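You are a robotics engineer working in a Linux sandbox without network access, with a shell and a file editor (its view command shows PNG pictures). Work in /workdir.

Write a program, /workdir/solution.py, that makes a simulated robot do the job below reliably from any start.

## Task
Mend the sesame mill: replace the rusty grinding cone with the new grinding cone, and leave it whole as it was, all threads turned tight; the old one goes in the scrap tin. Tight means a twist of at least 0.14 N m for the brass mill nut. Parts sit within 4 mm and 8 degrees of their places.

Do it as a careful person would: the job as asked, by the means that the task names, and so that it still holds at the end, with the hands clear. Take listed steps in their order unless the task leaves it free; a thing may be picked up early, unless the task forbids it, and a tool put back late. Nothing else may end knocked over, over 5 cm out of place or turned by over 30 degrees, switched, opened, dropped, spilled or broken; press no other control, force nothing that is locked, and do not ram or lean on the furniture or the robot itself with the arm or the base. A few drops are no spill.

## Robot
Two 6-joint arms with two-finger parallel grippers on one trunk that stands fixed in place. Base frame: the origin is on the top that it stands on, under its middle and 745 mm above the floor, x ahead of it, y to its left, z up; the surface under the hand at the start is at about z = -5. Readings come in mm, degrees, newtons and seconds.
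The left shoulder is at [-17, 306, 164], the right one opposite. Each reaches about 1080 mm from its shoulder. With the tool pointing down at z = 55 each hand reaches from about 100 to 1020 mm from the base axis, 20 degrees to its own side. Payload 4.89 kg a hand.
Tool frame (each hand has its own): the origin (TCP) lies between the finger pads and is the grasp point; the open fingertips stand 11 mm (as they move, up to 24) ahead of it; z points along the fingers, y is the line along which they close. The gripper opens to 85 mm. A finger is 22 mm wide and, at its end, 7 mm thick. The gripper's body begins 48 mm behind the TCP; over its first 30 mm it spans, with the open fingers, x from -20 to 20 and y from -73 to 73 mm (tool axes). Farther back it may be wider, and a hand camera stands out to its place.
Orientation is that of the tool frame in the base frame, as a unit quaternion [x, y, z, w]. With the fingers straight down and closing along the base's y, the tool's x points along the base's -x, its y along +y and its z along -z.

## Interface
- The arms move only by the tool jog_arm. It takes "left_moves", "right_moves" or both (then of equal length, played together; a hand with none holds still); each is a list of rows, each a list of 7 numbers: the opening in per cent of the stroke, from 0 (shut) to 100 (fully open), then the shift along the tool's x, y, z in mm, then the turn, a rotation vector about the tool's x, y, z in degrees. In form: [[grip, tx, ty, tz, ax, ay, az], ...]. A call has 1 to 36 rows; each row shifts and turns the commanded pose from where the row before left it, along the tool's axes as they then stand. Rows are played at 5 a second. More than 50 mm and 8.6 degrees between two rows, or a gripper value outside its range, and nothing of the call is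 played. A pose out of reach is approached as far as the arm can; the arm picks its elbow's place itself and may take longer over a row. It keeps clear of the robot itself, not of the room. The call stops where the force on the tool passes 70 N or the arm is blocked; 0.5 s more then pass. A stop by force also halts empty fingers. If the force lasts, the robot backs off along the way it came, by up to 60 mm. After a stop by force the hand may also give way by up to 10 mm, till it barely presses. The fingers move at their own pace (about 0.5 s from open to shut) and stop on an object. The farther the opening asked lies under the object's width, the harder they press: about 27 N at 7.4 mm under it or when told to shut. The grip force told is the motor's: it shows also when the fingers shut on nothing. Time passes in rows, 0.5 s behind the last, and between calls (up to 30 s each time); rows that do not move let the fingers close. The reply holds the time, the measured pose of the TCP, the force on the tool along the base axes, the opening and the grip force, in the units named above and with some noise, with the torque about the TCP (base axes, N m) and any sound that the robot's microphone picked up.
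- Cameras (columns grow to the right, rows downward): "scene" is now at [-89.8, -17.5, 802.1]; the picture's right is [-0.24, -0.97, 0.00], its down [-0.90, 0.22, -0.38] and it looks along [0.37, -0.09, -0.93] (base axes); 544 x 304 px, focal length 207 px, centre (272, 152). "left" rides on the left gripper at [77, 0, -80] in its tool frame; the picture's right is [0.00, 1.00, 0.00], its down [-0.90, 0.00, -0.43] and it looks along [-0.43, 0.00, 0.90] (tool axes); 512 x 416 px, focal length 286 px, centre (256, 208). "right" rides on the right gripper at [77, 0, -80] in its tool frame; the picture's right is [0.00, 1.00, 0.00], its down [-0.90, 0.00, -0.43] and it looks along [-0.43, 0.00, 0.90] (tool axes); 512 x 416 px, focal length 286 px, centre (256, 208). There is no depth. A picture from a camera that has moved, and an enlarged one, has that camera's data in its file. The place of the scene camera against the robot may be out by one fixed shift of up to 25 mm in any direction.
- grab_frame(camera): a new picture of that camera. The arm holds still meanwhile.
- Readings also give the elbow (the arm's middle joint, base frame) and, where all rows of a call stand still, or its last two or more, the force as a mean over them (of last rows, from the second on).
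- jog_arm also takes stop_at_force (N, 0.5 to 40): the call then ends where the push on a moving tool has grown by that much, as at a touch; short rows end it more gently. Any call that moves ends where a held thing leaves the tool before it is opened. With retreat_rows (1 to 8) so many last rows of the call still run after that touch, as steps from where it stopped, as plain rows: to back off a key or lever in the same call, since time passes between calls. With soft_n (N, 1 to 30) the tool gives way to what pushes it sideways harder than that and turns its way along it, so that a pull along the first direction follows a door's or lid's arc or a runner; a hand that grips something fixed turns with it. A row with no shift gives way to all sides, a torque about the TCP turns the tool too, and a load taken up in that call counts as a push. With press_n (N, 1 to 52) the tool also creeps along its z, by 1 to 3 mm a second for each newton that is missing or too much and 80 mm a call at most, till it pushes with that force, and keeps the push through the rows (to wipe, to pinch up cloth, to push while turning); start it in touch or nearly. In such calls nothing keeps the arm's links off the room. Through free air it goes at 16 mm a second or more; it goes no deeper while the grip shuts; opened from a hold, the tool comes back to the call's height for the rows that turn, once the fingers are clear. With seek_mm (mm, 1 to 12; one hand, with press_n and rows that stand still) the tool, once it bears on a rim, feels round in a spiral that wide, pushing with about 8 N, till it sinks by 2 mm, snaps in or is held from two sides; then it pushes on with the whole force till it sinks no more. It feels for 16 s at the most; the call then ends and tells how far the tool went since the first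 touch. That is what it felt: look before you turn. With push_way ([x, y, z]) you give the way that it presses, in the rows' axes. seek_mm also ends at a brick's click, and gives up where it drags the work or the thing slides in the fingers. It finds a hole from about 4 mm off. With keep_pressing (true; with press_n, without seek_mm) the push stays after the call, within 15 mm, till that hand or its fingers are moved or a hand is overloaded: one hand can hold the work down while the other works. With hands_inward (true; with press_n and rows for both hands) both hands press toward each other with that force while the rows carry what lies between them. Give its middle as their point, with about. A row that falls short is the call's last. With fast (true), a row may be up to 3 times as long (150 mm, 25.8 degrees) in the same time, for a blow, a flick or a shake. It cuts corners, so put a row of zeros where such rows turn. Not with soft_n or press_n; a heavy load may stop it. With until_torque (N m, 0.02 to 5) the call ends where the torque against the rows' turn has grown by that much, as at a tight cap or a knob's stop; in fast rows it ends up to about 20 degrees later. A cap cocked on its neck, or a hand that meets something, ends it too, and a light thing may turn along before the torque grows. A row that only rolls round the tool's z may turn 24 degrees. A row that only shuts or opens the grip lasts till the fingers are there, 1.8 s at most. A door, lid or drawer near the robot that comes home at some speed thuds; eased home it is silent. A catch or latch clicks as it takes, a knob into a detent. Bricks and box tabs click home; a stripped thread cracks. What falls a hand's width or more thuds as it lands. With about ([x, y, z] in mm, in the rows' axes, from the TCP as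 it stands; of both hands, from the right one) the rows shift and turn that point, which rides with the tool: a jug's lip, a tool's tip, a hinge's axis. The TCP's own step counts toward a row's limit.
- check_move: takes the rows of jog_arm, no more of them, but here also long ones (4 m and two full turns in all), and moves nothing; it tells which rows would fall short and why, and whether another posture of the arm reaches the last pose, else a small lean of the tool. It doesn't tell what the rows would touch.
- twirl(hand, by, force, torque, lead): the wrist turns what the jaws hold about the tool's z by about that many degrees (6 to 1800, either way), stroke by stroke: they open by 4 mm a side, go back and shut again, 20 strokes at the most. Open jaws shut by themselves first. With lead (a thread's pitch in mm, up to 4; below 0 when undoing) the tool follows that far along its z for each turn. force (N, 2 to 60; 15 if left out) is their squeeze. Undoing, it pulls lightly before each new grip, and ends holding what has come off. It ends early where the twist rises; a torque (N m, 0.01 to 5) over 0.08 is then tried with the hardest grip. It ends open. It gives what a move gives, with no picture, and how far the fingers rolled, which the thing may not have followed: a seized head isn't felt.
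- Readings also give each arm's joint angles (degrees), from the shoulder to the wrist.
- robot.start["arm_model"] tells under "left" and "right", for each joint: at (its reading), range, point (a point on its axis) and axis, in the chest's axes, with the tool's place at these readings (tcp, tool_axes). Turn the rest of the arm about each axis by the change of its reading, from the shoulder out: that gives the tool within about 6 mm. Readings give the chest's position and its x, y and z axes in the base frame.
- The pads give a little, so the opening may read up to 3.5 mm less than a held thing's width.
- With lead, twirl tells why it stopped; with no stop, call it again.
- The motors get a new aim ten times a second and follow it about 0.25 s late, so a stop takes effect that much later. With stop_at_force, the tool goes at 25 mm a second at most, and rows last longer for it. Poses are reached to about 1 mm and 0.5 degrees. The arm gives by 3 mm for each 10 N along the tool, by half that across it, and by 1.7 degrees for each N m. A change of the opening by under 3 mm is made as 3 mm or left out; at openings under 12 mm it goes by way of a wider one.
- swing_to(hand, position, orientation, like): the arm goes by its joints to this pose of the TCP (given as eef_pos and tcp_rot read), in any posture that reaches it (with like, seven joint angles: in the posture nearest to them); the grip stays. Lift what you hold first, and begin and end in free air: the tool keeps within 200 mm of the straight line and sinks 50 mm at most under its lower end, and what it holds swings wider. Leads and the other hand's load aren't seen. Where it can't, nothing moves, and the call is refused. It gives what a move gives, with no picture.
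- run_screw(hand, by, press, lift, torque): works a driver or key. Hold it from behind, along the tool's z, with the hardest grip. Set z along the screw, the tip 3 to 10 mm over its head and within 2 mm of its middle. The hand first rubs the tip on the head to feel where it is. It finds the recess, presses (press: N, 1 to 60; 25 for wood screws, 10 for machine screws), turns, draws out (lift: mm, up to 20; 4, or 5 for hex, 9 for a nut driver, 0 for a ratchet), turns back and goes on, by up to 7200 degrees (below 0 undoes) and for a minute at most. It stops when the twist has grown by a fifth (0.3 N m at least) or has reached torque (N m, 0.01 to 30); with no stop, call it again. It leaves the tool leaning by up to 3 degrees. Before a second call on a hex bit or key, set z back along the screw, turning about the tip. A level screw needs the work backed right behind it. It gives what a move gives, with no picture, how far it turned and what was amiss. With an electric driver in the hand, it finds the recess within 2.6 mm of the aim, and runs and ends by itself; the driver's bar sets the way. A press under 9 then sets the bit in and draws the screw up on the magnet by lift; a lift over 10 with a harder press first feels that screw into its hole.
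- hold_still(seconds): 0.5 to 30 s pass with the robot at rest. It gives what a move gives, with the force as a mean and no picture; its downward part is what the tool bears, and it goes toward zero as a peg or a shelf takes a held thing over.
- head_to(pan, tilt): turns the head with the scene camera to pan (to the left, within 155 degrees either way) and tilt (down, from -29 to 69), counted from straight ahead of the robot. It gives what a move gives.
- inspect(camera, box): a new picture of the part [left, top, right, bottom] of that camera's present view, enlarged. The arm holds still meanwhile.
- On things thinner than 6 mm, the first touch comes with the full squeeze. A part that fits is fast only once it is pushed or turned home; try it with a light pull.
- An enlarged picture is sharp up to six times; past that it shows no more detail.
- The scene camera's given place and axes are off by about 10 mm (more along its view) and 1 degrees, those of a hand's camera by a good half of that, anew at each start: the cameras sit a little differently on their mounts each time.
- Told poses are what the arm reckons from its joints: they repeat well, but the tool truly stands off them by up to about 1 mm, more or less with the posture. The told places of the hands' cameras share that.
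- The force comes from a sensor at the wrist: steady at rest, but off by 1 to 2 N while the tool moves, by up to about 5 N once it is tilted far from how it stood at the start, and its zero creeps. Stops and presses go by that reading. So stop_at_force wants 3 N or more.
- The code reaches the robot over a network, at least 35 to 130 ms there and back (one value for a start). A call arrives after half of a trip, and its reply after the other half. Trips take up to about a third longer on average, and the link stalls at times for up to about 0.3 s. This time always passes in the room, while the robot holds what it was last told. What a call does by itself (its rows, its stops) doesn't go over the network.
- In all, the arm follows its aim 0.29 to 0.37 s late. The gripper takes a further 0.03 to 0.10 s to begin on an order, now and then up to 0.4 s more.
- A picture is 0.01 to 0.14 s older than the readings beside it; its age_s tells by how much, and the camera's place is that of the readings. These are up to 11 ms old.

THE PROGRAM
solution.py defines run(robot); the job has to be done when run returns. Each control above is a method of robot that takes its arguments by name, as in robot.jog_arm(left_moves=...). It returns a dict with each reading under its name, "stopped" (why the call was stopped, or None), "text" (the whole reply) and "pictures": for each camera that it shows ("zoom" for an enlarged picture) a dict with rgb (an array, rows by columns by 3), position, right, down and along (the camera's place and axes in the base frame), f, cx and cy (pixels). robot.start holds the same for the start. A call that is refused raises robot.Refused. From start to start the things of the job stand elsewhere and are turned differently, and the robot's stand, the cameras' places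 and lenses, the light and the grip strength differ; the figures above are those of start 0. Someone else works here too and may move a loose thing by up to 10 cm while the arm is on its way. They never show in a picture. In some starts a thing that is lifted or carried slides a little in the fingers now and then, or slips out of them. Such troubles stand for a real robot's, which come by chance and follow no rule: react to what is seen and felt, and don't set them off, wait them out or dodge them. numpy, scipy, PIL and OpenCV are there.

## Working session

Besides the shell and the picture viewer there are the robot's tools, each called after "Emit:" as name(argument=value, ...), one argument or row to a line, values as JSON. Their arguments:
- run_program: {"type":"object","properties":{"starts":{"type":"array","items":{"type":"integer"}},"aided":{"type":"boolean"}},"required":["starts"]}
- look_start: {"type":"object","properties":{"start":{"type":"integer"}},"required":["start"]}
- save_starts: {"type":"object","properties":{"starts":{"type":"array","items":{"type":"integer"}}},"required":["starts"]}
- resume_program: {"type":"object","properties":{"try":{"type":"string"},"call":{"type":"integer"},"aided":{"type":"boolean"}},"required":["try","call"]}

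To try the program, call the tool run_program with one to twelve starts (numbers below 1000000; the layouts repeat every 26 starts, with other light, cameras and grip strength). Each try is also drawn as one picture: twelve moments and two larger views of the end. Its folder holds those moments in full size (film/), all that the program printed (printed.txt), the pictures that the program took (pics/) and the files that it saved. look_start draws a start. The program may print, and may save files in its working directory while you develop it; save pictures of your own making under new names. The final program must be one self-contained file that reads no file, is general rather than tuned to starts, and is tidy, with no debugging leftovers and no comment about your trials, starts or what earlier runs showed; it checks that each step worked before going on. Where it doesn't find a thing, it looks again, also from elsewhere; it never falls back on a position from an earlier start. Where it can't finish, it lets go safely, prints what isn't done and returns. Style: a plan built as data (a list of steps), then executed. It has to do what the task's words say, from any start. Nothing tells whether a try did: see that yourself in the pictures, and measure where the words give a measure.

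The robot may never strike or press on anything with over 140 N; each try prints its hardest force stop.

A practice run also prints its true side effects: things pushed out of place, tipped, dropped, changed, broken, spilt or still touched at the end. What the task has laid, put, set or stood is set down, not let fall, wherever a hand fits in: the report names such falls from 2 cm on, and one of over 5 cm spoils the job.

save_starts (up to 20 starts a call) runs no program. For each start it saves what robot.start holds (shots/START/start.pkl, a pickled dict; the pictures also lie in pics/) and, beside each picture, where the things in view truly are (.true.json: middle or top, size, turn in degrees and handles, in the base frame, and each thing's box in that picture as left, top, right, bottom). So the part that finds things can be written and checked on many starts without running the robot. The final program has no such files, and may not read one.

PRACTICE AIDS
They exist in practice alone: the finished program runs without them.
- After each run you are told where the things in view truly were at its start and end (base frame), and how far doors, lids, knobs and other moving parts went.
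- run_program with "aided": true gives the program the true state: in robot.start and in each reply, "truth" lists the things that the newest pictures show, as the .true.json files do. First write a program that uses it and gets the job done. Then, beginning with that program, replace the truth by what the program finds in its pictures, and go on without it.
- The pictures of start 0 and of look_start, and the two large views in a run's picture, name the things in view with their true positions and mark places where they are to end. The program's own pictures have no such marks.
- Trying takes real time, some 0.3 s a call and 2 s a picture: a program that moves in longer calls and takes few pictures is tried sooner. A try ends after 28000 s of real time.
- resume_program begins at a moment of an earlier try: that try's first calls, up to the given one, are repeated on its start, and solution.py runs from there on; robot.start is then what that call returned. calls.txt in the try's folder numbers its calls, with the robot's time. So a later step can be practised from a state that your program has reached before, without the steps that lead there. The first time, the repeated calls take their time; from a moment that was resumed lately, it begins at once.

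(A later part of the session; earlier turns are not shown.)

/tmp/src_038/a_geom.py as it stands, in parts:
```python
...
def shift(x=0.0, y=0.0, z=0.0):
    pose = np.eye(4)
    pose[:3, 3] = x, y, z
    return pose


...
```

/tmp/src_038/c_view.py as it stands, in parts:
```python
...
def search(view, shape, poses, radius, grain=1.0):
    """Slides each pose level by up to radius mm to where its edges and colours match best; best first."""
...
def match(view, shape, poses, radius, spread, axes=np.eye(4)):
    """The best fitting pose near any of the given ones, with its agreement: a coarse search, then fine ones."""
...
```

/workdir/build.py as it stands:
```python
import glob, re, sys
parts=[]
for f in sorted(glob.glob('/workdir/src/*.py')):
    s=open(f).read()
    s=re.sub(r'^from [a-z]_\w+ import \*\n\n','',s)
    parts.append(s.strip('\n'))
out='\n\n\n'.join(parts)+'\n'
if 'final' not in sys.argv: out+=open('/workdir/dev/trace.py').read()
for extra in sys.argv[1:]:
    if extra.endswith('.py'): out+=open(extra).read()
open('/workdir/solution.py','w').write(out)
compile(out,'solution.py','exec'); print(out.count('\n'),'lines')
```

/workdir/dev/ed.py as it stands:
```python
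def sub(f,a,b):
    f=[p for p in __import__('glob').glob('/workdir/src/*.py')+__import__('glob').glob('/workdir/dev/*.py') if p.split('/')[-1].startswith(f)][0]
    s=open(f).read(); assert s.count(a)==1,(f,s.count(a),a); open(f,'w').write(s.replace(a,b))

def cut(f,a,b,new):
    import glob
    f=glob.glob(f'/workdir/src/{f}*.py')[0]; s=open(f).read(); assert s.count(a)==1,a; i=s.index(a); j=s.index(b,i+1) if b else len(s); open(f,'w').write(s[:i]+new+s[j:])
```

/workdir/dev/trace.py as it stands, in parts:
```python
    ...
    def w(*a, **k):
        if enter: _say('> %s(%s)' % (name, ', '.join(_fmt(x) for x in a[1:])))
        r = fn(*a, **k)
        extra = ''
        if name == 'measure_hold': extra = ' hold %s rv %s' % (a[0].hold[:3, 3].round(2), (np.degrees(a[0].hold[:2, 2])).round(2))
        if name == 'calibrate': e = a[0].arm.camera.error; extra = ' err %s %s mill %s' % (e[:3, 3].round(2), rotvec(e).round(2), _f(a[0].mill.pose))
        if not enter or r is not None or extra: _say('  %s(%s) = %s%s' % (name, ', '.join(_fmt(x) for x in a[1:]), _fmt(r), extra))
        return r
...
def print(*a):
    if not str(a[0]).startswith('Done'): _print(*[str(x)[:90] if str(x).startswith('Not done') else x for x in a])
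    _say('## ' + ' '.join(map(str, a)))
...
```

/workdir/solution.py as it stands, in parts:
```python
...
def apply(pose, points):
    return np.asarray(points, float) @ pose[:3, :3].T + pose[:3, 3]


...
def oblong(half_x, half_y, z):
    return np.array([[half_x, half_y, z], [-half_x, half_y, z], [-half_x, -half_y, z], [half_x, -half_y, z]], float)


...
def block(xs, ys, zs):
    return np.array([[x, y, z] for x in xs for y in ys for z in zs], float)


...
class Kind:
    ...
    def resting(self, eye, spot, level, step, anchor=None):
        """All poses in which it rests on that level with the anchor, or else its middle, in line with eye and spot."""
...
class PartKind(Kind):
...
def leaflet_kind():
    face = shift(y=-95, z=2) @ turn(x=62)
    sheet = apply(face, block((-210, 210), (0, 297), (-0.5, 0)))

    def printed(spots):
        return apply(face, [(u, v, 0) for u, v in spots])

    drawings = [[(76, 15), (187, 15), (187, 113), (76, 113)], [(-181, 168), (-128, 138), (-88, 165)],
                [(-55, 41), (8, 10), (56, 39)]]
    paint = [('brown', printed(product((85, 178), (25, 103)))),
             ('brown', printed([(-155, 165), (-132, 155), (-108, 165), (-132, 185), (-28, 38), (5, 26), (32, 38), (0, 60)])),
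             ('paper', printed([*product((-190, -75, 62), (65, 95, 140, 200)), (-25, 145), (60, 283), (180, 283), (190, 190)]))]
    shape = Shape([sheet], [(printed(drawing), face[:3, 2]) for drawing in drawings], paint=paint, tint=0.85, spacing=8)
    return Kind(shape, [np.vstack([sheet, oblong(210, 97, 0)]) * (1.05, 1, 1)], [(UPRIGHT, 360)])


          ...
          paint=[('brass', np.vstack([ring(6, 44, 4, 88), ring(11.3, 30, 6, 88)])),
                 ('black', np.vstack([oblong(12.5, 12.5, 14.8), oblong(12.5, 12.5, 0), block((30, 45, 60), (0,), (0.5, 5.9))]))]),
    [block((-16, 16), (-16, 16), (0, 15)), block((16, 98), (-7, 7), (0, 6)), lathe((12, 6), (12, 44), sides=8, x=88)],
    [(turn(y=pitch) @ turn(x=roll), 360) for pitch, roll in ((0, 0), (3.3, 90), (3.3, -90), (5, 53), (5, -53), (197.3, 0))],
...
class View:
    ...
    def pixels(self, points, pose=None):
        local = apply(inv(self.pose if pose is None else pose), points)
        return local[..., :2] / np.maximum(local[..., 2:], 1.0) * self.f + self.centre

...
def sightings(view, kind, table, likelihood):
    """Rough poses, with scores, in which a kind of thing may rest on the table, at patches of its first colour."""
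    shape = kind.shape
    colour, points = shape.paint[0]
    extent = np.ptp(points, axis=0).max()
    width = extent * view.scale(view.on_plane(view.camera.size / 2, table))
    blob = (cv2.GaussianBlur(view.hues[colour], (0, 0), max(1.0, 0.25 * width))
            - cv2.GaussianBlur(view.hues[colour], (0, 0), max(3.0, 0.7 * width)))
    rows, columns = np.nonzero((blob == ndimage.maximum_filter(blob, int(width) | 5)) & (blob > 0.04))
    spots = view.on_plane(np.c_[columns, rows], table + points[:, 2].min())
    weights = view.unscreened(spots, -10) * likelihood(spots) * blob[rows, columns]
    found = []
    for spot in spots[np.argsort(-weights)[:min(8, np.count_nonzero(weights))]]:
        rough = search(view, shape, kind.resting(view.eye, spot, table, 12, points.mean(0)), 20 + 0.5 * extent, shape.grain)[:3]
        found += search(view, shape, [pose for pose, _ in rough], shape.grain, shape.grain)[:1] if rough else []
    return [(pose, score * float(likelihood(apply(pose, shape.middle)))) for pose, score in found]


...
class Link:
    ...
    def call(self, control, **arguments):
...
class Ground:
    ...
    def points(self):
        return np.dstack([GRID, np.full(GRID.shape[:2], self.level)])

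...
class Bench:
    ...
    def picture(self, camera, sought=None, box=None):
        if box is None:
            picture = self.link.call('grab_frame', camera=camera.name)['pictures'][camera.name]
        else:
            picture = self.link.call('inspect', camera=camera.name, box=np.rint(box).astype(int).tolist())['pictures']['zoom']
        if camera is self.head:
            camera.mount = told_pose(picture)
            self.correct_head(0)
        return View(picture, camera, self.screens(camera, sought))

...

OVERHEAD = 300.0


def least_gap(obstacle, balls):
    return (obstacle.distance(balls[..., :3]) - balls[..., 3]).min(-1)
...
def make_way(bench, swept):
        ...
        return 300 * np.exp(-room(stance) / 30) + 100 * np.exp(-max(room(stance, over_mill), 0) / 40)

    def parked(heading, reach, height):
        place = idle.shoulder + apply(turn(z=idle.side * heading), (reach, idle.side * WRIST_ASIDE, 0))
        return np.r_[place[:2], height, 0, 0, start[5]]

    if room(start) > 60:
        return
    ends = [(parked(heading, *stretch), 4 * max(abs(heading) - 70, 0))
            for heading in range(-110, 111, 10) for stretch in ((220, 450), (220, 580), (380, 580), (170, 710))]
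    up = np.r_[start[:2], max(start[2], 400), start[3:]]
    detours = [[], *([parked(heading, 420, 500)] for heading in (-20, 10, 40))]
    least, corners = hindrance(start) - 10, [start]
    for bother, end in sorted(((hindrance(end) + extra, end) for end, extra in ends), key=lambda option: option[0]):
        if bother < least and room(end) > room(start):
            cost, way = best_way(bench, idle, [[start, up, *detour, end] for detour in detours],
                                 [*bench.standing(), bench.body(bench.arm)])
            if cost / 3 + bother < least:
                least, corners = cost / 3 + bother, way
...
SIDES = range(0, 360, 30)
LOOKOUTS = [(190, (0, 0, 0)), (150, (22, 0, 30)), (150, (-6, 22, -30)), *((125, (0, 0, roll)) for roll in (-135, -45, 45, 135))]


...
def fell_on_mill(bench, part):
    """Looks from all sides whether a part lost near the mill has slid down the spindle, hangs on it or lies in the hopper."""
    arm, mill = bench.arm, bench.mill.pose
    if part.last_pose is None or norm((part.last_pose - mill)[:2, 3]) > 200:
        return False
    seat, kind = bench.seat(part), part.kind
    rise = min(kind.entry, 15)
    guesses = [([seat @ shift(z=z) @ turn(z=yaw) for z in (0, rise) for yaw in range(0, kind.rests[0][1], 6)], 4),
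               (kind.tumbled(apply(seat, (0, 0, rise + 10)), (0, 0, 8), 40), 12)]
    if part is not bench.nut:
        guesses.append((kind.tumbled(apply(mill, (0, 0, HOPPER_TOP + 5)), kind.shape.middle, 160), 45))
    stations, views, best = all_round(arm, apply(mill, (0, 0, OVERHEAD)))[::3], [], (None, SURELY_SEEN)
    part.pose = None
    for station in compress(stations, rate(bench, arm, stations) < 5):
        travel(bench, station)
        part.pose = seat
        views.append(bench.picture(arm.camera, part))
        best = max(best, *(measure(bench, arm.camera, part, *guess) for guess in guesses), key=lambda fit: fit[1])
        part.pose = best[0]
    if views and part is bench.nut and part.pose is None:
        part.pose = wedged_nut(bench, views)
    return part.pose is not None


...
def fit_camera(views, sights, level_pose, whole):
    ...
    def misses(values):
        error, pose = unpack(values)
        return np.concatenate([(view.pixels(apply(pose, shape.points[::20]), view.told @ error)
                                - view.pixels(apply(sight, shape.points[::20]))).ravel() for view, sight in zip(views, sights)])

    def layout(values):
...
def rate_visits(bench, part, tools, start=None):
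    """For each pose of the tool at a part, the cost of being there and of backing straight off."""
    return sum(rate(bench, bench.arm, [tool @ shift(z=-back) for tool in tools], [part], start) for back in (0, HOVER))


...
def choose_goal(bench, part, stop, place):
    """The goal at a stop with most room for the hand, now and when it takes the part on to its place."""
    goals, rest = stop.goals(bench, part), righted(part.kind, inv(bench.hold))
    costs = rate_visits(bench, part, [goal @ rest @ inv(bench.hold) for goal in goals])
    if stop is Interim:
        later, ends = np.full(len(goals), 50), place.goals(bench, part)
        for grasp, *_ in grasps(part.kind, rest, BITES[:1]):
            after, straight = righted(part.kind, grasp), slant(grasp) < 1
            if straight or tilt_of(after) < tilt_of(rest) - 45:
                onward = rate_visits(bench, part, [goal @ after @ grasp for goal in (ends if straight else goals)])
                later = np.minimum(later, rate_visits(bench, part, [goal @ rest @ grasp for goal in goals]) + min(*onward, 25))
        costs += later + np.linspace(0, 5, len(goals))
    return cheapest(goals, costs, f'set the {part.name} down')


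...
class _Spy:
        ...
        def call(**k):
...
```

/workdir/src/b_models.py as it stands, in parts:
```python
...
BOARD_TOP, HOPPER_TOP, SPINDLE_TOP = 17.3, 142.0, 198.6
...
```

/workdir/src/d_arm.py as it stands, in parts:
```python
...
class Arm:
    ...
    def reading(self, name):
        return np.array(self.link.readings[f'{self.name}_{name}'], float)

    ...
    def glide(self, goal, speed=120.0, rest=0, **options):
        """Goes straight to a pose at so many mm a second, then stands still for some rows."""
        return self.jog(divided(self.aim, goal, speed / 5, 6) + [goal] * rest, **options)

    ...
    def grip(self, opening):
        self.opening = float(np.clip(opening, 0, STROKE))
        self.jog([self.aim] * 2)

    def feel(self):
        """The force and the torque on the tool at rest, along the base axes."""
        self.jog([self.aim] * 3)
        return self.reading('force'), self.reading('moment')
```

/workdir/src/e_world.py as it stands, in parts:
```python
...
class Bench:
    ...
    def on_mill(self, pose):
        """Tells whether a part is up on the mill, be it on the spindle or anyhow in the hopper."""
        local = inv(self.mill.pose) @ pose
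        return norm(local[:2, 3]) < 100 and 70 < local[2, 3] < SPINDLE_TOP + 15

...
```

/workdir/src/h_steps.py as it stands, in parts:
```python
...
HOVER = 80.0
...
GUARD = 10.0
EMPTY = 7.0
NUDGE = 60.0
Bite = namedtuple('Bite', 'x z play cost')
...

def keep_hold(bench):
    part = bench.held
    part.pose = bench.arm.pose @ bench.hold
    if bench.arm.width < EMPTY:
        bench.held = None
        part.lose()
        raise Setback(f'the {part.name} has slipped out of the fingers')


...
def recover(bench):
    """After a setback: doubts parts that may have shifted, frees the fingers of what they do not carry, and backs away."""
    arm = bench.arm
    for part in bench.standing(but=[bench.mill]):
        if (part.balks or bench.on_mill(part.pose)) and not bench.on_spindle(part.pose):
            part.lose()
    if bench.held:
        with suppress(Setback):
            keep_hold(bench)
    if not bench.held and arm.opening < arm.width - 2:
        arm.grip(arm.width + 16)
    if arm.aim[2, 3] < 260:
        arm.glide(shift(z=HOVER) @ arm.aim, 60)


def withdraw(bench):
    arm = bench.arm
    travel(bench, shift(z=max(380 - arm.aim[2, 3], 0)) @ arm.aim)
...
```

```bash
cd /workdir && n=$(grep -n "left the tool" runs/042_start253/log.txt | head -1 | cut -d: -f1); sed -n "$((n-9)),$((n+150))p" runs/042_start253/log.txt | grep -v "^  match\| inspect \|TRUE \|grab_frame" | sed -E "s/measure\((\w+), ([a-z ]+), .*, ([0-9]+)\) =/measure \1 \2 r\3/; s/(travel\(\([^)]*\)).*/\1/; s/^ +/ /" | cut -c1-170 | head -75
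```

```text
 measure right rusty cone r4 [(197.97 173.90 75.22 y-106.7 t0.1), 0.74]
 confirm(rusty cone) = True
 choose_grasp(rusty cone, in the scrap tin) = [(-2.87 -1.19 83.59 y22.5 t165.0) ..4]
> travel((195.54 197.41 236.11 y-84.2 t165.1)
 #133 t264.8 jog_ r2 g45  [195.4, 197.5, 236.2] F[-0.1, 1.2, -0.6] M[-0.17, -0.03, 0.02] w38.4 f0.0 r-26.8  
 #134 t268.8 jog_ r4 g45 {'stop_at_force': 10.0} [197.6, 176.9, 159.1] F[-0.1, 0.6, 0.0] M[-0.07, -0.03, 0.01] w38.4 f0.1 r-27.7  
 reach_for(rusty cone, in the scrap tin) = [(-2.87 -1.19 83.59 y22.5 t165.0) ..4]
 #135 t270.5 jog_ r2 g0  [197.5, 177.0, 159.0] F[-0.9, 1.0, 0.3] M[-0.11, -0.02, 0.03] w24.0 f43.4 r-27.7  
 #136 t272.2 jog_ r14 g0  [197.0, 175.8, 201.0] F[-0.8, -1.5, -0.8] M[-0.18, 0.01, 0.0] w7.6 f43.7 r-27.7 STOP stopped in row 6 (right hand): the held thing left the tool
## Setback: stopped in row 6 (right hand): the held thing left the tool; the commanded pose is now the measured one.
> recover()
 #137 t274.3 jog_ r7 g0  [196.4, 176.5, 281.3] F[0.0, 1.2, -25.1] M[-0.1, -0.02, 0.0] w7.2 f43.6 r-27.6  
> put(rusty cone, in the scrap tin)
 measure_hold() = True hold [-30.24   0.11 121.93] rv [17.02 -0.49]
> travel((84.59 -156.23 165.81 y-99.6 t162.7)
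 #140 t281.8 jog_ r25 g0  [87.5, -157.3, 229.6] F[-0.4, 1.6, -21.5] M[0.06, 0.05, 0.02] w7.2 f43.5 r-19.7 STOP stopped in row 25 (right hand): the force on the tool passe
## Setback: stopped in row 25 (right hand): the force on the tool passed its limit at 84 N (the readings are from after the stop); the commanded pose is now the measured 
> recover()
 #141 t284.0 jog_ r7 g0  [87.5, -157.1, 309.4] F[-0.4, 1.1, -24.6] M[-0.06, -0.05, 0.01] w7.2 f43.5 r-19.5  
> put(rusty cone, in the scrap tin)
 measure_hold() = True hold [-33.2    0.45 120.99] rv [17.84 -0.05]
> travel((60.23 -143.68 165.72 y-9.2 t161.9)
 #143 t291.4 jog_ r30 g0  [65.5, -148.0, 249.1] F[0.2, -0.8, -19.6] M[0.23, 0.24, 0.06] w7.2 f43.7 r-93.0 STOP stopped in row 30 (right hand): the force on the tool passe
## Setback: stopped in row 30 (right hand): the force on the tool passed its limit at 87 N (the readings are from after the stop); the commanded pose is now the measured 
> recover()
 #144 t293.5 jog_ r7 g0  [65.6, -147.4, 328.8] F[0.2, 1.0, -24.5] M[-0.02, 0.19, -0.01] w7.2 f43.8 r-92.7  
> put(rusty cone, in the scrap tin)
 measure_hold() = True hold [-34.6    0.58 121.71] rv [18.09 -0.33]
> travel((76.38 -135.79 166.82 y-100.7 t161.6)
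 #147 t302.2 jog_ r30 g0  [77.5, -135.1, 229.8] F[-0.7, 1.6, -23.0] M[0.05, -0.07, 0.02] w7.2 f44.1 r-14.7 STOP stopped in row 30 (right hand): the force on the tool pass
## Setback: stopped in row 30 (right hand): the force on the tool passed its limit at 70 N (the readings are from after the stop); the commanded pose is now the measured 
> recover()
 #148 t304.4 jog_ r7 g0  [78.0, -134.3, 309.0] F[0.0, 1.7, -24.3] M[-0.12, -0.04, 0.03] w7.2 f44.2 r-14.5  
> put(rusty cone, in the scrap tin)
 measure_hold() = True hold [-34.5    0.6  120.65] rv [18.58 -0.1 ]
> travel((59.92 -143.37 165.73 y-11.2 t161.1)
 #150 t311.0 jog_ r26 g0  [64.2, -147.6, 248.9] F[-0.7, 0.8, -21.1] M[0.11, 0.24, 0.04] w7.2 f44.2 r-89.7 STOP stopped in row 26 (right hand): the force on the tool passe
## Setback: stopped in row 26 (right hand): the force on the tool passed its limit at 83 N (the readings are from after the stop); the commanded pose is now the measured 
> recover()
 #151 t313.1 jog_ r7 g0  [62.9, -146.8, 328.7] F[0.0, 0.0, -24.6] M[0.06, 0.14, 0.02] w7.2 f43.7 r-88.8  
> put(rusty cone, in the scrap tin)
 measure_hold() = True hold [-36.19   0.95 120.59] rv [20.39 -0.03]
> travel((93.47 -163.26 165.99 y-172.2 t159.1)
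 #154 t323.4 jog_ r36 g0  [91.9, -161.9, 410.7] F[0.1, 0.7, 0.4] M[-0.15, -0.08, 0.04] w0.0 f35.2 r30.5 STOP stopped in row 36 (right hand): the held thing left the tool;
## Setback: stopped in row 36 (right hand): the held thing left the tool; the commanded pose is now the measured one.
> recover()
> take(rusty cone, in the scrap tin)
> reach_for(rusty cone, in the scrap tin)
> find(rusty cone)
 measure scene rusty cone r35 [None, 0.27]
 measure scene rusty cone r35 [None, 0.28]
 measure scene rusty cone r35 [None, 0.30]
 spot(scene, rusty cone) = None
> travel((310.00 -200.00 300.00 y167.6 t180.0)
 #162 t341.6 jog_ r20 g0  [311.2, -200.2, 301.7] F[0.4, 0.5, 0.1] M[-0.08, 0.03, 0.01] w0.0 f35.4 r30.0  
 spot(right, rusty cone) = None
> travel((77.78 77.78 300.00 y-107.7 t180.0)
 #164 t348.0 jog_ r25 g0  [78.1, 77.1, 298.5] F[0.2, 0.7, -0.3] M[-0.11, 0.01, 0.02] w0.0 f35.5 r0.0  
 spot(right, rusty cone) = None
 measure scene rusty cone r35 [(145.35 -230.76 27.59 y-40.3 t107.9), 0.45]
 measure scene rusty cone r35 [None, 0.15]
 measure scene rusty cone r35 [None, 0.19]
 spot(scene, rusty cone) = (145.35 -230.76 27.59 y-40.3 t107.9)
> travel((200.00 0.00 300.00 y-126.1 t180.0)
 #173 t363.7 jog_ r9 g0  [200.0, 0.4, 300.1] F[-0.1, 0.7, -0.5] M[-0.1, -0.05, 0.01] w0.0 f35.7 r0.6  
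 spot(right, rusty cone) = None
> travel((310.00 -400.00 300.00 y152.3 t180.0)
 #175 t369.3 jog_ r23 g0  [310.1, -400.5, 302.0] F[0.2, 1.0, 0.4] M[-0.15, 0.02, 0.01] w0.0 f35.3 r0.2  ['the right upper arm leant on something, up to 22 N']
 spot(right, rusty cone) = None
> travel((400.00 -200.00 300.00 y-166.4 t180.0)
 #177 t372.7 jog_ r8 g0  [400.1, -199.3, 300.1] F[-0.1, 0.8, -0.7] M[-0.13, -0.04, 0.01] w0.0 f35.4 r0.1  ['the right upper arm leant on something, up to 34 N']
 measure right rusty cone r35 [None, 0.14]
 spot(right, rusty cone) = None
 measure scene rusty cone r35 [None, 0.28]
 measure scene rusty cone r35 [None, 0.27]
```

View /workdir/runs/042_start253/film.png

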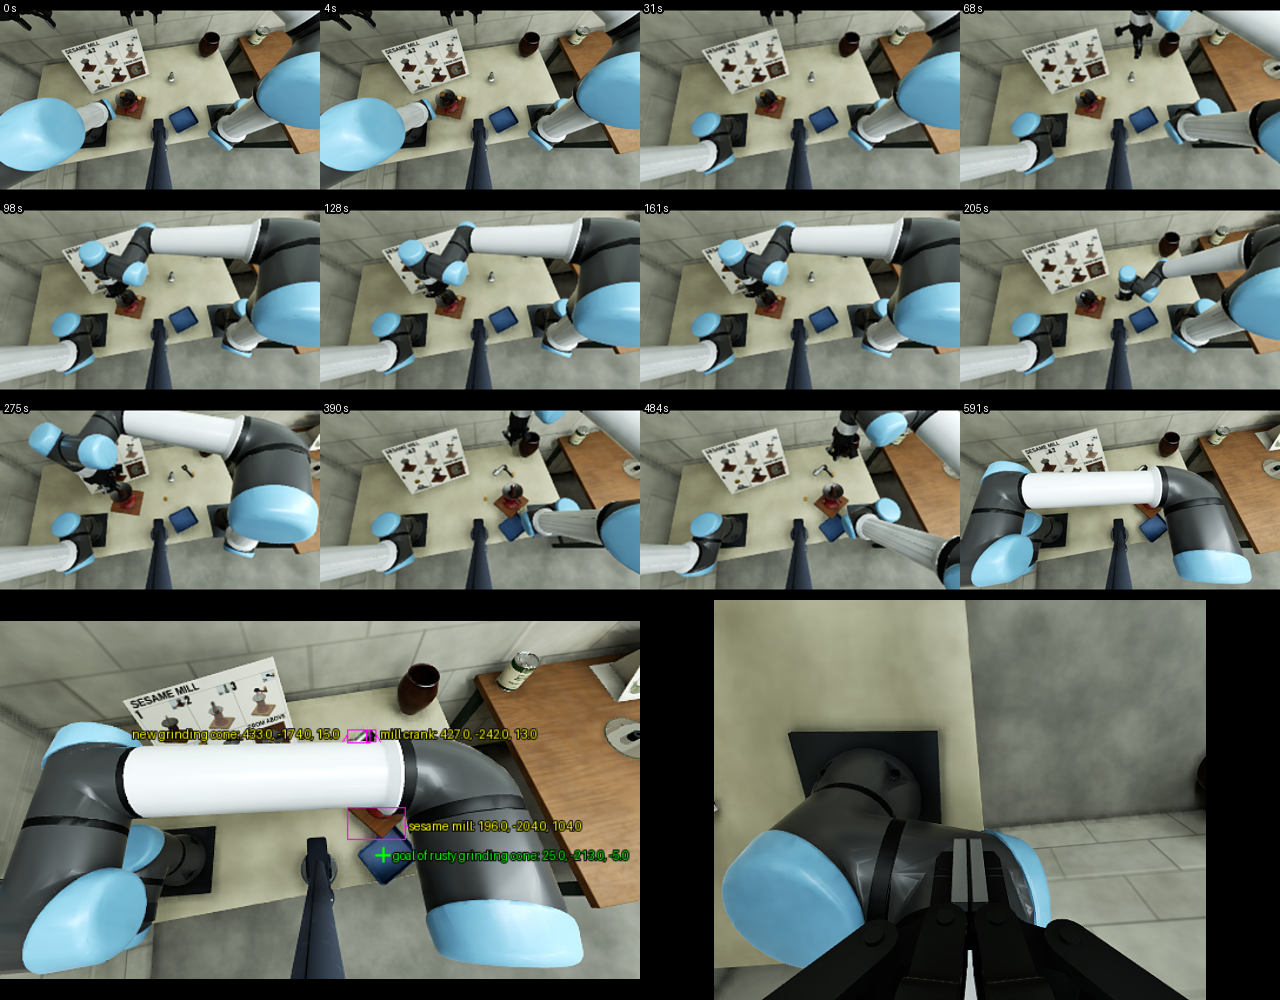

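```bash
cd /workdir && python - <<'E'
import sys; sys.path.insert(0,'dev')
from ed import *
sub('h_',"EMPTY = 7.0\n","EMPTY = 10.0\nHEAVY = 15.0\n")
sub('h_',"""def keep_hold(bench):
    part = bench.held
    part.pose = bench.arm.pose @ bench.hold
    if bench.arm.width < EMPTY:
""",'''def keep_hold(bench):
    """Checks that the fingers still have the part: not nothing, nor the spindle with the mill hanging from it."""
    arm, part = bench.arm, bench.held
    part.pose = arm.pose @ bench.hold
    if arm.width < EMPTY or arm.reading('force')[2] < -HEAVY:
''')
sub('h_',"""    if not bench.held and arm.opening < arm.width - 2:
        arm.grip(arm.width + 16)
    if arm.aim[2, 3] < 260:
""","""    if not bench.held and arm.opening < arm.width - 2:
        while arm.feel()[0][2] < -HEAVY / 2 and arm.aim[2, 3] > bench.ground.level + HOPPER_TOP:
            arm.glide(shift(z=-3) @ arm.aim)
        arm.grip(arm.width + 16)
    if bench.held and bench.on_mill(bench.held.pose):
        arm.glide(shift(z=2 * HOVER) @ arm.aim, stop_at_force=HEAVY)
    elif arm.aim[2, 3] < 260:
""")
E
grep -B4 "fell short" runs/042_start256/log.txt | cut -c1-330
OMP_NUM_THREADS=1 python dev/mkresume.py 42 253 137 5 && python build.py /tmp/resume.py
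python - <<'E'
import re,glob
# most negative z force while holding, and least width, over recent runs
out=[]
for f in sorted(glob.glob('/workdir/runs/0[34]*/log.txt')):
    lo=min((float(m[1]),m[0][:6]) for l in open(f) for m in [re.match(r' *(#\d+) .* F\[[^,]*, [^,]*, ([^\]]*)\]',l)] if m for m in [m.groups()])
    W=sorted({float(m[1]) for l in open(f) for m in [re.search(r' g0 .* w([0-9.]+) f',l)] if m and 1<float(m[1])<20})
    if lo[0]<-7 or W: out.append((f.split('/')[-2][:12],lo,W[:4]))
for o in out: print(o)
E
```

```text
  match(., [(137.49 163.20 -5.00 y-72.4 t0.0), (144.29 167.93 -28.84 y-72.4 t0.0), (130.69 158.48 18.84 y-72.4 t0.0)], 45, [10 ..6]) = [(137.46 163.23 -4.89 y-72.4 t0.0), 0.68]
  measure(scene, mill, [(137.49 163.20 -5.00 y-72.4 t0.0)], 45) = [(137.46 163.23 -4.89 y-72.4 t0.0), 0.68]
> travel((137.49 163.20 327.00 y-110.7 t180.0), [(137.49 163.20 327.00 y-110.7 t180.0) ..7])
     #16 t29.4 jog_ l26 g100  [-48.4, 48.3, 576.4] F[0.2, -0.3, -0.2] M[0.06, 0.02, -0.01] w85.2 f0.0 r-36.4  ["left hand out of reach, approached as far as the arm can: row 25 (row 25: the arm would meet the robot's body; short by 27.0 mm and 4.0 degrees)"]
## Setback: the left hand fell short of its goal.
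2125 lines
('030_start9', (-7.3, '#79'), [])
('031_start212', (-7.1, '#52'), [])
('031_start213', (-7.4, '#75'), [])
('031_start214', (-7.5, '#79'), [])
('032_start13', (-7.3, '#44'), [])
('032_start7', (-8.5, '#64'), [])
('033_start11', (-5.8, '#79'), [16.0])
('033_start7', (-7.3, '#79'), [])
('034_start19', (-9.7, '#53'), [])
('034_start3', (-10.7, '#50'), [])
('034_start6', (-7.6, '#64'), [])
('035_start3', (-7.7, '#87'), [])
('036_start0', (-7.3, '#75'), [])
('036_start1', (-7.2, '#78'), [])
('036_start22', (-9.7, '#331'), [])
('036_start5', (-9.6, '#80'), [])
('036_start7', (-8.4, '#44'), [])
('037_start221', (-7.2, '#44'), [])
('037_start230', (-7.1, '#53'), [])
('038_start231', (-7.6, '#69'), [])
('038_start232', (-7.3, '#46'), [])
('038_start233', (-7.1, '#59'), [])
('038_start239', (-7.3, '#51'), [])
('038_start241', (-7.1, '#46'), [])
('039_start242', (-7.2, '#52'), [])
('042_start246', (-7.7, '#47'), [])
('042_start249', (-7.2, '#44'), [])
('042_start252', (-7.4, '#74'), [])
('042_start253', (-25.1, '#137'), [7.2, 7.6])
('042_start254', (-9.5, '#56'), [])
```

Emit:
resume_program(
  try="042_start253",
  call=137,
  aided=true,
)

```text
start 253: the program ran to its end; ended at 728 s after 264 calls; force stops 0; side effects: none; picture: runs/043_start253/film.png
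truly, at the start (base frame, mm): sesame mill middle [197.0, 173.0, 91.0], turned -107.0 degrees; new grinding cone middle [367.0, -109.0, 41.0], turned 111.0 degrees; mill crank middle [185.0, 132.0, 179.0], turned -107.0 degrees; brass mill nut middle [197.0, 173.0, 183.0], turned -107.0 degrees; rusty grinding cone middle [197.0, 173.0, 124.0], turned -107.0 degrees; scrap tin top [78.0, -154.0, -5.0], turned -68.0 degrees; sesame mill leaflet middle [458.0, 269.0, 124.0], turned -73.0 degrees
truly, at the end (base frame, mm): sesame mill middle [198.0, 173.0, 91.0], turned -102.0 degrees; new grinding cone middle [198.0, 173.0, 124.0], turned 168.0 degrees; mill crank middle [189.0, 130.0, 179.0], turned -102.0 degrees; brass mill nut middle [198.0, 173.0, 183.0], turned -73.0 degrees; rusty grinding cone middle [78.0, -141.0, 45.0], turned -98.0 degrees; scrap tin top [78.0, -154.0, -5.0], turned -68.0 degrees; scrap tin middle [78.0, -154.0, 6.0], turned -68.0 degrees
Setback: the rusty cone has slipped out of the fingers.
The nut is tight: 0.19 N m.
calls 264 cpu 80
```

```bash
cd /workdir && python - <<'E'
import sys; sys.path.insert(0,'dev')
from ed import *
sub('f_',"""    ends = [(parked(heading, *stretch), 4 * max(abs(heading) - 70, 0))
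            for heading in range(-110, 111, 10) for stretch in ((220, 450), (220, 580), (380, 580), (170, 710))]
""","""    ends = [(parked(heading, reach, height), 4 * max(abs(heading) - 70, 0))
            for reach, height, most in PARKINGS for heading in range(-most, most + 1, 10)]
""")
sub('f_',"OVERHEAD = 300.0\n","""OVERHEAD = 300.0
Parking = namedtuple('Parking', 'reach height most_heading')
PARKINGS = [Parking(220, 450, 70), Parking(220, 580, 110), Parking(380, 580, 70), Parking(170, 710, 110)]
""")
# long lines
sub('b_',"""             ('paper', printed([*product((-190, -75, 62), (65, 95, 140, 200)), (-25, 145), (60, 283), (180, 283), (190, 190)]))]""",
"""             ('paper', printed([*product((-190, -75, 62), (65, 95, 140, 200)),
                                (-25, 145), (60, 283), (180, 283), (190, 190)]))]""")
sub('b_',"""                 ('black', np.vstack([oblong(12.5, 12.5, 14.8), oblong(12.5, 12.5, 0), block((30, 45, 60), (0,), (0.5, 5.9))]))]),""",
"""                 ('black', np.vstack([oblong(12.5, 12.5, 14.8), oblong(12.5, 12.5, 0),
                                      block((30, 45, 60), (0,), (0.5, 5.9))]))]),""")
sub('c_',"""        rough = search(view, shape, kind.resting(view.eye, spot, table, 12, points.mean(0)), 20 + 0.5 * extent, shape.grain)[:3]
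""","""        poses = kind.resting(view.eye, spot, table, 12, points.mean(0))
        rough = search(view, shape, poses, 20 + 0.5 * extent, shape.grain)[:3]
""")
sub('e_',"""            picture = self.link.call('inspect', camera=camera.name, box=np.rint(box).astype(int).tolist())['pictures']['zoom']
""","""            picture = self.link.call('inspect', camera=camera.name, box=[*map(round, box)])['pictures']['zoom']
""")
sub('g_',"""LOOKOUTS = [(190, (0, 0, 0)), (150, (22, 0, 30)), (150, (-6, 22, -30)), *((125, (0, 0, roll)) for roll in (-135, -45, 45, 135))]""",
"""LOOKOUTS = [(190, (0, 0, 0)), (150, (22, 0, 30)), (150, (-6, 22, -30)),
            *((125, (0, 0, roll)) for roll in (-135, -45, 45, 135))]""")
sub('g_',"""Looks from all sides whether a part lost near the mill has slid down the spindle, hangs on it or lies in the hopper.""","""Looks from all sides whether a part lost near the mill sits or hangs on the spindle or lies in the hopper.""")
sub('g_',"""                                - view.pixels(apply(sight, shape.points[::20]))).ravel() for view, sight in zip(views, sights)])""",
"""                                - view.pixels(apply(sight, shape.points[::20]))).ravel()
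                               for view, sight in zip(views, sights)])""")
sub('h_',"""                later = np.minimum(later, rate_visits(bench, part, [goal @ rest @ grasp for goal in goals]) + min(*onward, 25))""",
"""                retaking = rate_visits(bench, part, [goal @ rest @ grasp for goal in goals])
                later = np.minimum(later, retaking + min(*onward, 25))""")
E
python build.py final; awk 'length>120' solution.py | wc -l; awk 'length>124' solution.py | wc -l; python -c "
import numpy as np; print([type(x) for x in map(round,np.array([1.5,2.2]))])"; python build.py
```

```text
2052 lines
19
3
[<class 'int'>, <class 'int'>]
2118 lines
```

```bash
cd /workdir && for d in runs/*/; do if [ -f $d/printed.txt ] && grep -q "the held thing left the tool" $d/printed.txt && ! grep -q DROP $d/printed.txt; then basename $d; fi; done | tr '\n' ' '
```

```text
016_start11 017_start5 018_start15 018_start3 022_start15 023_start24 024_start31 026_start147 026_start203 026_start69 031_start69 037_start225 038_start231 038_start241 038_start251 039_start235 042_start247 042_start253 
```

Emit:
run_program(
  starts=[11,5,15,3,24,31,203,69,231,251,253,247],
  aided=true,
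)

```text
start 11: the program ran to its end; ended at 634 s after 327 calls; force stops 0; side effects: none; picture: runs/044_start11/film.png
truly, at the start (base frame, mm): sesame mill middle [209.0, 183.0, 94.0], turned -55.0 degrees; new grinding cone middle [275.0, -48.0, 45.0], turned -98.0 degrees; mill crank middle [234.0, 147.0, 182.0], turned -55.0 degrees; brass mill nut middle [209.0, 183.0, 187.0], turned -55.0 degrees; rusty grinding cone middle [209.0, 183.0, 128.0], turned -55.0 degrees; scrap tin top [89.0, -185.0, -1.0], turned -108.0 degrees; sesame mill leaflet middle [486.0, 365.0, 127.0], turned -93.0 degrees
truly, at the end (base frame, mm): sesame mill middle [209.0, 183.0, 94.0], turned -55.0 degrees; new grinding cone middle [209.0, 183.0, 128.0], turned -57.0 degrees; mill crank middle [233.0, 146.0, 182.0], turned -57.0 degrees; brass mill nut middle [209.0, 183.0, 187.0], turned -27.0 degrees; rusty grinding cone middle [98.0, -175.0, 49.0], turned -78.0 degrees; scrap tin top [89.0, -185.0, -1.0], turned -108.0 degrees; scrap tin middle [89.0, -185.0, 10.0], turned -108.0 degrees
Setback: stopped in row 4 (right hand): the held thing left the tool; the commanded pose is now the measured one.
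The nut is tight: 0.19 N m.
calls 327 cpu 119

start 5: the program ran to its end; ended at 635 s after 350 calls; force stops 0; side effects: none; picture: runs/044_start5/film.png
truly, at the start (base frame, mm): sesame mill middle [206.0, 41.0, 90.0], turned -72.0 degrees; new grinding cone middle [351.0, -100.0, 40.0], turned -176.0 degrees; mill crank middle [220.0, 0.0, 178.0], turned -72.0 degrees; brass mill nut middle [206.0, 41.0, 182.0], turned -72.0 degrees; rusty grinding cone middle [206.0, 41.0, 124.0], turned -72.0 degrees; scrap tin top [132.0, -185.0, -6.0], turned -102.0 degrees; sesame mill leaflet middle [450.0, 271.0, 123.0], turned -94.0 degrees; shed crock middle [557.0, -576.0, 66.0], turned -87.0 degrees
truly, at the end (base frame, mm): sesame mill middle [206.0, 41.0, 90.0], turned -72.0 degrees; new grinding cone middle [207.0, 42.0, 124.0], turned -161.0 degrees; mill crank middle [221.0, 0.0, 178.0], turned -71.0 degrees; brass mill nut middle [206.0, 41.0, 182.0], turned -163.0 degrees; rusty grinding cone middle [134.0, -198.0, 44.0], turned -103.0 degrees; scrap tin top [132.0, -185.0, -6.0], turned -102.0 degrees; scrap tin middle [132.0, -185.0, 5.0], turned -102.0 degrees
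Setback: the fingers did not close on the nut as they should.
Setback: stopped in row 4 (left hand): the held thing left the tool; the commanded pose is now the measured one.
The nut is tight: 0.19 N m.
calls 350 cpu 108

start 15: the program ran to its end; ended at 671 s after 335 calls; force stops 0; side effects: none; picture: runs/044_start15/film.png
truly, at the start (base frame, mm): sesame mill middle [220.0, 219.0, 95.0], turned -74.0 degrees; new grinding cone middle [193.0, -51.0, 46.0], turned 108.0 degrees; mill crank middle [232.0, 177.0, 184.0], turned -74.0 degrees; brass mill nut middle [220.0, 219.0, 188.0], turned -74.0 degrees; rusty grinding cone middle [220.0, 219.0, 129.0], turned -74.0 degrees; scrap tin top [94.0, -205.0, 0.0], turned -73.0 degrees
truly, at the end (base frame, mm): sesame mill middle [220.0, 219.0, 95.0], turned -74.0 degrees; new grinding cone middle [220.0, 219.0, 129.0], turned 106.0 degrees; mill crank middle [232.0, 177.0, 184.0], turned -74.0 degrees; brass mill nut middle [220.0, 219.0, 188.0], turned -57.0 degrees; rusty grinding cone middle [95.0, -192.0, 50.0], turned -103.0 degrees; scrap tin middle [94.0, -205.0, 11.0], turned -73.0 degrees
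Setback: stopped in row 1 (right hand): the held thing left the tool; the commanded pose is now the measured one.
Setback: stopped in row 4 (right hand): the held thing left the tool; the commanded pose is now the measured one.
The nut is tight: 0.20 N m.
calls 335 cpu 138

start 3: the program ran to its end; ended at 608 s after 334 calls; force stops 0; side effects: none; picture: runs/044_start3/film.png
truly, at the start (base frame, mm): sesame mill middle [180.0, -116.0, 96.0], turned 131.0 degrees; new grinding cone middle [158.0, 108.0, 47.0], turned -138.0 degrees; mill crank middle [152.0, -83.0, 185.0], turned 131.0 degrees; brass mill nut middle [180.0, -116.0, 189.0], turned 131.0 degrees; rusty grinding cone middle [180.0, -116.0, 130.0], turned 131.0 degrees; scrap tin top [234.0, 286.0, 1.0], turned 78.0 degrees
truly, at the end (base frame, mm): sesame mill middle [180.0, -116.0, 96.0], turned 131.0 degrees; new grinding cone middle [180.0, -115.0, 130.0], turned -140.0 degrees; mill crank middle [152.0, -83.0, 185.0], turned 130.0 degrees; brass mill nut middle [180.0, -116.0, 189.0], turned 95.0 degrees; rusty grinding cone middle [237.0, 273.0, 51.0], turned 78.0 degrees; scrap tin top [234.0, 286.0, 1.0], turned 78.0 degrees; scrap tin middle [234.0, 286.0, 12.0], turned 78.0 degrees
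The nut is tight: 0.19 N m.
calls 334 cpu 96

start 24: the program ran to its end; ended at 631 s after 332 calls; force stops 0; side effects: none; picture: runs/044_start24/film.png
truly, at the start (base frame, mm): sesame mill middle [200.0, 24.0, 96.0], turned -99.0 degrees; new grinding cone middle [353.0, -165.0, 47.0], turned 79.0 degrees; mill crank middle [193.0, -19.0, 185.0], turned -99.0 degrees; brass mill nut middle [200.0, 24.0, 189.0], turned -99.0 degrees; rusty grinding cone middle [200.0, 24.0, 130.0], turned -99.0 degrees; scrap tin top [54.0, -221.0, 1.0], turned -80.0 degrees; shed crock middle [572.0, -458.0, 73.0], turned -87.0 degrees
truly, at the end (base frame, mm): sesame mill middle [200.0, 24.0, 96.0], turned -98.0 degrees; new grinding cone middle [200.0, 24.0, 130.0], turned 81.0 degrees; mill crank middle [193.0, -19.0, 185.0], turned -99.0 degrees; brass mill nut middle [200.0, 24.0, 189.0], turned -68.0 degrees; rusty grinding cone middle [61.0, -231.0, 51.0], turned -111.0 degrees; scrap tin top [54.0, -221.0, 1.0], turned -80.0 degrees; scrap tin middle [54.0, -221.0, 12.0], turned -80.0 degrees
Setback: stopped in row 4 (left hand): the held thing left the tool; the commanded pose is now the measured one.
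The nut is tight: 0.18 N m.
calls 332 cpu 117

start 31: the program ran to its end; ended at 614 s after 333 calls; force stops 0; side effects: none; picture: runs/044_start31/film.png
truly, at the start (base frame, mm): sesame mill middle [206.0, 41.0, 94.0], turned -72.0 degrees; new grinding cone middle [351.0, -100.0, 45.0], turned -176.0 degrees; mill crank middle [220.0, 0.0, 183.0], turned -72.0 degrees; brass mill nut middle [206.0, 41.0, 187.0], turned -72.0 degrees; rusty grinding cone middle [206.0, 41.0, 128.0], turned -72.0 degrees; scrap tin top [132.0, -185.0, -1.0], turned -102.0 degrees; sesame mill leaflet middle [450.0, 271.0, 128.0], turned -94.0 degrees
truly, at the end (base frame, mm): sesame mill middle [206.0, 41.0, 94.0], turned -72.0 degrees; new grinding cone middle [207.0, 41.0, 128.0], turned -162.0 degrees; mill crank middle [220.0, 0.0, 183.0], turned -72.0 degrees; brass mill nut middle [206.0, 41.0, 187.0], turned -153.0 degrees; rusty grinding cone middle [134.0, -198.0, 49.0], turned -102.0 degrees; scrap tin top [132.0, -185.0, -1.0], turned -102.0 degrees; scrap tin middle [132.0, -185.0, 10.0], turned -102.0 degrees
The nut is tight: 0.21 N m.
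calls 333 cpu 97

start 203: the program ran to its end; ended at 590 s after 325 calls; force stops 0; side effects: none; picture: runs/044_start203/film.png
truly, at the start (base frame, mm): sesame mill middle [184.0, 54.0, 98.0], turned -136.0 degrees; new grinding cone middle [220.0, -111.0, 49.0], turned 106.0 degrees; mill crank middle [153.0, 24.0, 187.0], turned -136.0 degrees; brass mill nut middle [184.0, 54.0, 191.0], turned -136.0 degrees; rusty grinding cone middle [184.0, 54.0, 132.0], turned -136.0 degrees; scrap tin top [85.0, -220.0, 3.0], turned -113.0 degrees; shed crock middle [557.0, -460.0, 75.0], turned -91.0 degrees
truly, at the end (base frame, mm): sesame mill middle [184.0, 54.0, 98.0], turned -136.0 degrees; new grinding cone middle [184.0, 54.0, 132.0], turned 133.0 degrees; mill crank middle [153.0, 24.0, 187.0], turned -137.0 degrees; brass mill nut middle [184.0, 54.0, 191.0], turned -139.0 degrees; rusty grinding cone middle [85.0, -207.0, 53.0], turned -173.0 degrees; scrap tin top [85.0, -220.0, 3.0], turned -113.0 degrees; scrap tin middle [85.0, -220.0, 14.0], turned -113.0 degrees
The nut is tight: 0.20 N m.
calls 325 cpu 105

start 69: the program ran to its end; ended at 683 s after 371 calls; force stops 0; side effects: none; picture: runs/044_start69/film.png
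truly, at the start (base frame, mm): sesame mill middle [197.0, 113.0, 95.0], turned -30.0 degrees; new grinding cone middle [98.0, -64.0, 15.0], turned 130.0 degrees; mill crank middle [234.0, 90.0, 184.0], turned -32.0 degrees; brass mill nut middle [197.0, 113.0, 188.0], turned -28.0 degrees; rusty grinding cone middle [197.0, 114.0, 129.0], turned -32.0 degrees; scrap tin top [150.0, -190.0, 0.0], turned -107.0 degrees; sesame mill leaflet middle [456.0, 259.0, 128.0], turned -95.0 degrees
truly, at the end (base frame, mm): sesame mill middle [196.0, 114.0, 95.0], turned -29.0 degrees; new grinding cone middle [196.0, 113.0, 129.0], turned -30.0 degrees; mill crank middle [235.0, 92.0, 183.0], turned -30.0 degrees; brass mill nut middle [196.0, 114.0, 188.0], turned 3.0 degrees; rusty grinding cone middle [158.0, -180.0, 50.0], turned -47.0 degrees; scrap tin top [150.0, -190.0, 0.0], turned -107.0 degrees; scrap tin middle [150.0, -190.0, 11.0], turned -107.0 degrees
The nut is tight: 0.18 N m.
calls 371 cpu 121

start 231: the program ran to its end; ended at 638 s after 338 calls; force stops 0; side effects: none; picture: runs/044_start231/film.png
truly, at the start (base frame, mm): sesame mill middle [185.0, 116.0, 91.0], turned -156.0 degrees; new grinding cone middle [204.0, -74.0, 42.0], turned -92.0 degrees; mill crank middle [145.0, 99.0, 180.0], turned -156.0 degrees; brass mill nut middle [185.0, 116.0, 184.0], turned -156.0 degrees; rusty grinding cone middle [185.0, 116.0, 125.0], turned -156.0 degrees; scrap tin top [79.0, -206.0, -4.0], turned -118.0 degrees; sesame mill leaflet middle [504.0, 324.0, 124.0], turned -103.0 degrees
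truly, at the end (base frame, mm): sesame mill middle [185.0, 117.0, 91.0], turned -156.0 degrees; new grinding cone middle [185.0, 117.0, 125.0], turned -66.0 degrees; mill crank middle [145.0, 99.0, 180.0], turned -156.0 degrees; brass mill nut middle [185.0, 117.0, 184.0], turned 62.0 degrees; rusty grinding cone middle [88.0, -198.0, 46.0], turned -179.0 degrees; scrap tin top [79.0, -206.0, -4.0], turned -118.0 degrees; scrap tin middle [79.0, -206.0, 7.0], turned -118.0 degrees
Setback: stopped in row 1 (left hand): the held thing left the tool; the commanded pose is now the measured one.
The nut is tight: 0.18 N m.
calls 338 cpu 118

start 251: the program ran to its end; ended at 690 s after 340 calls; force stops 0; side effects: none; picture: runs/044_start251/film.png
truly, at the start (base frame, mm): sesame mill middle [261.0, 112.0, 98.0], turned -19.0 degrees; new grinding cone middle [168.0, -29.0, 48.0], turned -76.0 degrees; mill crank middle [295.0, 84.0, 186.0], turned -39.0 degrees; brass mill nut middle [261.0, 112.0, 190.0], turned -19.0 degrees; rusty grinding cone middle [262.0, 112.0, 131.0], turned -39.0 degrees; scrap tin top [150.0, -190.0, 2.0], turned -107.0 degrees; sesame mill leaflet middle [474.0, 255.0, 131.0], turned -91.0 degrees
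truly, at the end (base frame, mm): sesame mill middle [261.0, 112.0, 98.0], turned -19.0 degrees; new grinding cone middle [261.0, 112.0, 132.0], turned -19.0 degrees; mill crank middle [303.0, 98.0, 186.0], turned -19.0 degrees; brass mill nut middle [261.0, 112.0, 190.0], turned 0.0 degrees; rusty grinding cone middle [151.0, -203.0, 52.0], turned -76.0 degrees; scrap tin top [150.0, -190.0, 2.0], turned -107.0 degrees; scrap tin middle [150.0, -190.0, 13.0], turned -107.0 degrees
Setback: stopped in row 4 (left hand): the held thing left the tool; the commanded pose is now the measured one.
Setback: stopped in row 16 (left hand): the held thing left the tool; the commanded pose is now the measured one.
The nut is tight: 0.20 N m.
calls 340 cpu 145

start 253: the program ran to its end; ended at 604 s after 326 calls; force stops 0; side effects: none; picture: runs/044_start253/film.png
truly, at the start (base frame, mm): sesame mill middle [197.0, 173.0, 91.0], turned -107.0 degrees; new grinding cone middle [367.0, -109.0, 41.0], turned 111.0 degrees; mill crank middle [185.0, 132.0, 179.0], turned -107.0 degrees; brass mill nut middle [197.0, 173.0, 183.0], turned -107.0 degrees; rusty grinding cone middle [197.0, 173.0, 124.0], turned -107.0 degrees; scrap tin top [78.0, -154.0, -5.0], turned -68.0 degrees; sesame mill leaflet middle [458.0, 269.0, 124.0], turned -73.0 degrees
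truly, at the end (base frame, mm): sesame mill middle [197.0, 173.0, 91.0], turned -107.0 degrees; new grinding cone middle [198.0, 173.0, 124.0], turned 163.0 degrees; mill crank middle [185.0, 131.0, 179.0], turned -107.0 degrees; brass mill nut middle [197.0, 173.0, 183.0], turned -81.0 degrees; rusty grinding cone middle [77.0, -165.0, 45.0], turned -98.0 degrees; scrap tin top [78.0, -154.0, -5.0], turned -68.0 degrees; scrap tin middle [78.0, -154.0, 6.0], turned -68.0 degrees
The nut is tight: 0.20 N m.
calls 326 cpu 99

start 247: the program ran to its end; ended at 664 s after 353 calls; force stops 0; side effects: none; picture: runs/044_start247/film.png
truly, at the start (base frame, mm): sesame mill middle [183.0, 64.0, 93.0], turned -67.0 degrees; new grinding cone middle [145.0, -153.0, 44.0], turned 37.0 degrees; mill crank middle [199.0, 24.0, 182.0], turned -67.0 degrees; brass mill nut middle [183.0, 64.0, 186.0], turned -67.0 degrees; rusty grinding cone middle [183.0, 64.0, 127.0], turned -67.0 degrees; scrap tin top [7.0, -191.0, -2.0], turned -66.0 degrees; sesame mill leaflet middle [437.0, 222.0, 126.0], turned -85.0 degrees
truly, at the end (base frame, mm): sesame mill middle [183.0, 64.0, 93.0], turned -67.0 degrees; new grinding cone middle [183.0, 64.0, 127.0], turned 22.0 degrees; mill crank middle [200.0, 24.0, 182.0], turned -68.0 degrees; brass mill nut middle [183.0, 64.0, 186.0], turned -94.0 degrees; rusty grinding cone middle [7.0, -204.0, 48.0], turned -96.0 degrees; scrap tin top [7.0, -191.0, -2.0], turned -66.0 degrees; scrap tin middle [7.0, -191.0, 9.0], turned -66.0 degrees
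Setback: stopped in row 1 (left hand): the held thing left the tool; the commanded pose is now the measured one.
Setback: the fingers did not close on the nut as they should.
The nut is tight: 0.19 N m.
calls 353 cpu 124
```

```bash
cd /workdir && for s in 5 247; do grep -v "^  match\| inspect \|TRUE \(scrap\|sesame\|new\|rusty\|mill\)" runs/044_start$s/log.txt | grep -B11 "did not close" | sed -E "s/measure\((\w+), ([a-z ]+), .*, ([0-9]+)\) =/measure \1 \2 r\3/; s/(travel\(\([^)]*\)).*/\1/; s/^ +/ /" | cut -c1-150; echo; done
```

```text
 #229 t395.2 jog_ l19 g52  [344.6, -249.9, 94.9] F[0.3, 0.6, 1.7] M[-0.08, 0.04, 0.03] w44.8 f0.1 r-30.5  
> confirm(nut)
 measure left nut r12 [(345.43 -249.80 -9.77 y-3.0 t0.0), 0.85]
 confirm(nut) = True
 choose_grasp(nut, on the mill) = [(-0.00 -0.00 26.71 y90.0 t180.0) ..4]
> travel((345.43 -249.80 96.94 y87.0 t180.0)
 #231 t400.5 jog_ l2 g52  [345.5, -250.2, 96.9] F[0.7, 1.1, 0.5] M[-0.16, 0.09, 0.02] w44.8 f0.1 r-36.7  
 #232 t404.4 jog_ l4 g52 {'stop_at_force': 10.0} [344.9, -249.8, 17.0] F[0.8, -0.3, 1.7] M[0.07, 0.12, 0.03] w44.8 f0.1 r-36.7  
 TRUE brass mill nut ([421.0, -295.0, -2.0], -165.0, 0)
 reach_for(nut, on the mill) = [(-0.00 -0.00 26.71 y90.0 t180.0) ..4]
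 #233 t405.9 jog_ l2 g0  [344.9, -249.8, 16.7] F[0.6, -0.3, 1.8] M[0.05, 0.09, 0.04] w0.0 f21.4 r-36.7  
## Setback: the fingers did not close on the nut as they should.

 #235 t434.1 jog_ l18 g52  [344.6, -174.6, 97.9] F[0.4, 0.1, 0.5] M[-0.01, 0.05, -0.01] w44.9 f0.1 r-16.2  
> confirm(nut)
 measure left nut r12 [(345.33 -175.26 -6.11 y-4.7 t0.0), 0.86]
 confirm(nut) = True
 choose_grasp(nut, on the mill) = [(0.00 0.00 26.71 y120.0 t180.0) ..4]
> travel((345.33 -175.26 100.60 y115.3 t180.0)
 #237 t440.1 jog_ l2 g52  [345.7, -174.8, 100.4] F[0.2, 0.3, 0.4] M[-0.06, 0.03, -0.02] w44.9 f0.1 r-11.9  
 #238 t444.0 jog_ l4 g52 {'stop_at_force': 10.0} [345.3, -175.0, 20.8] F[0.1, 0.3, 0.6] M[-0.04, 0.01, 0.0] w44.9 f0.0 r-12.0  
 TRUE brass mill nut ([283.0, -220.0, 2.0], -89.0, 0)
 reach_for(nut, on the mill) = [(0.00 0.00 26.71 y120.0 t180.0) ..4]
 #239 t445.4 jog_ l2 g0  [345.3, -175.0, 20.7] F[0.4, 0.2, 0.5] M[-0.03, 0.04, 0.0] w0.0 f21.5 r-12.0  
## Setback: the fingers did not close on the nut as they should.
```

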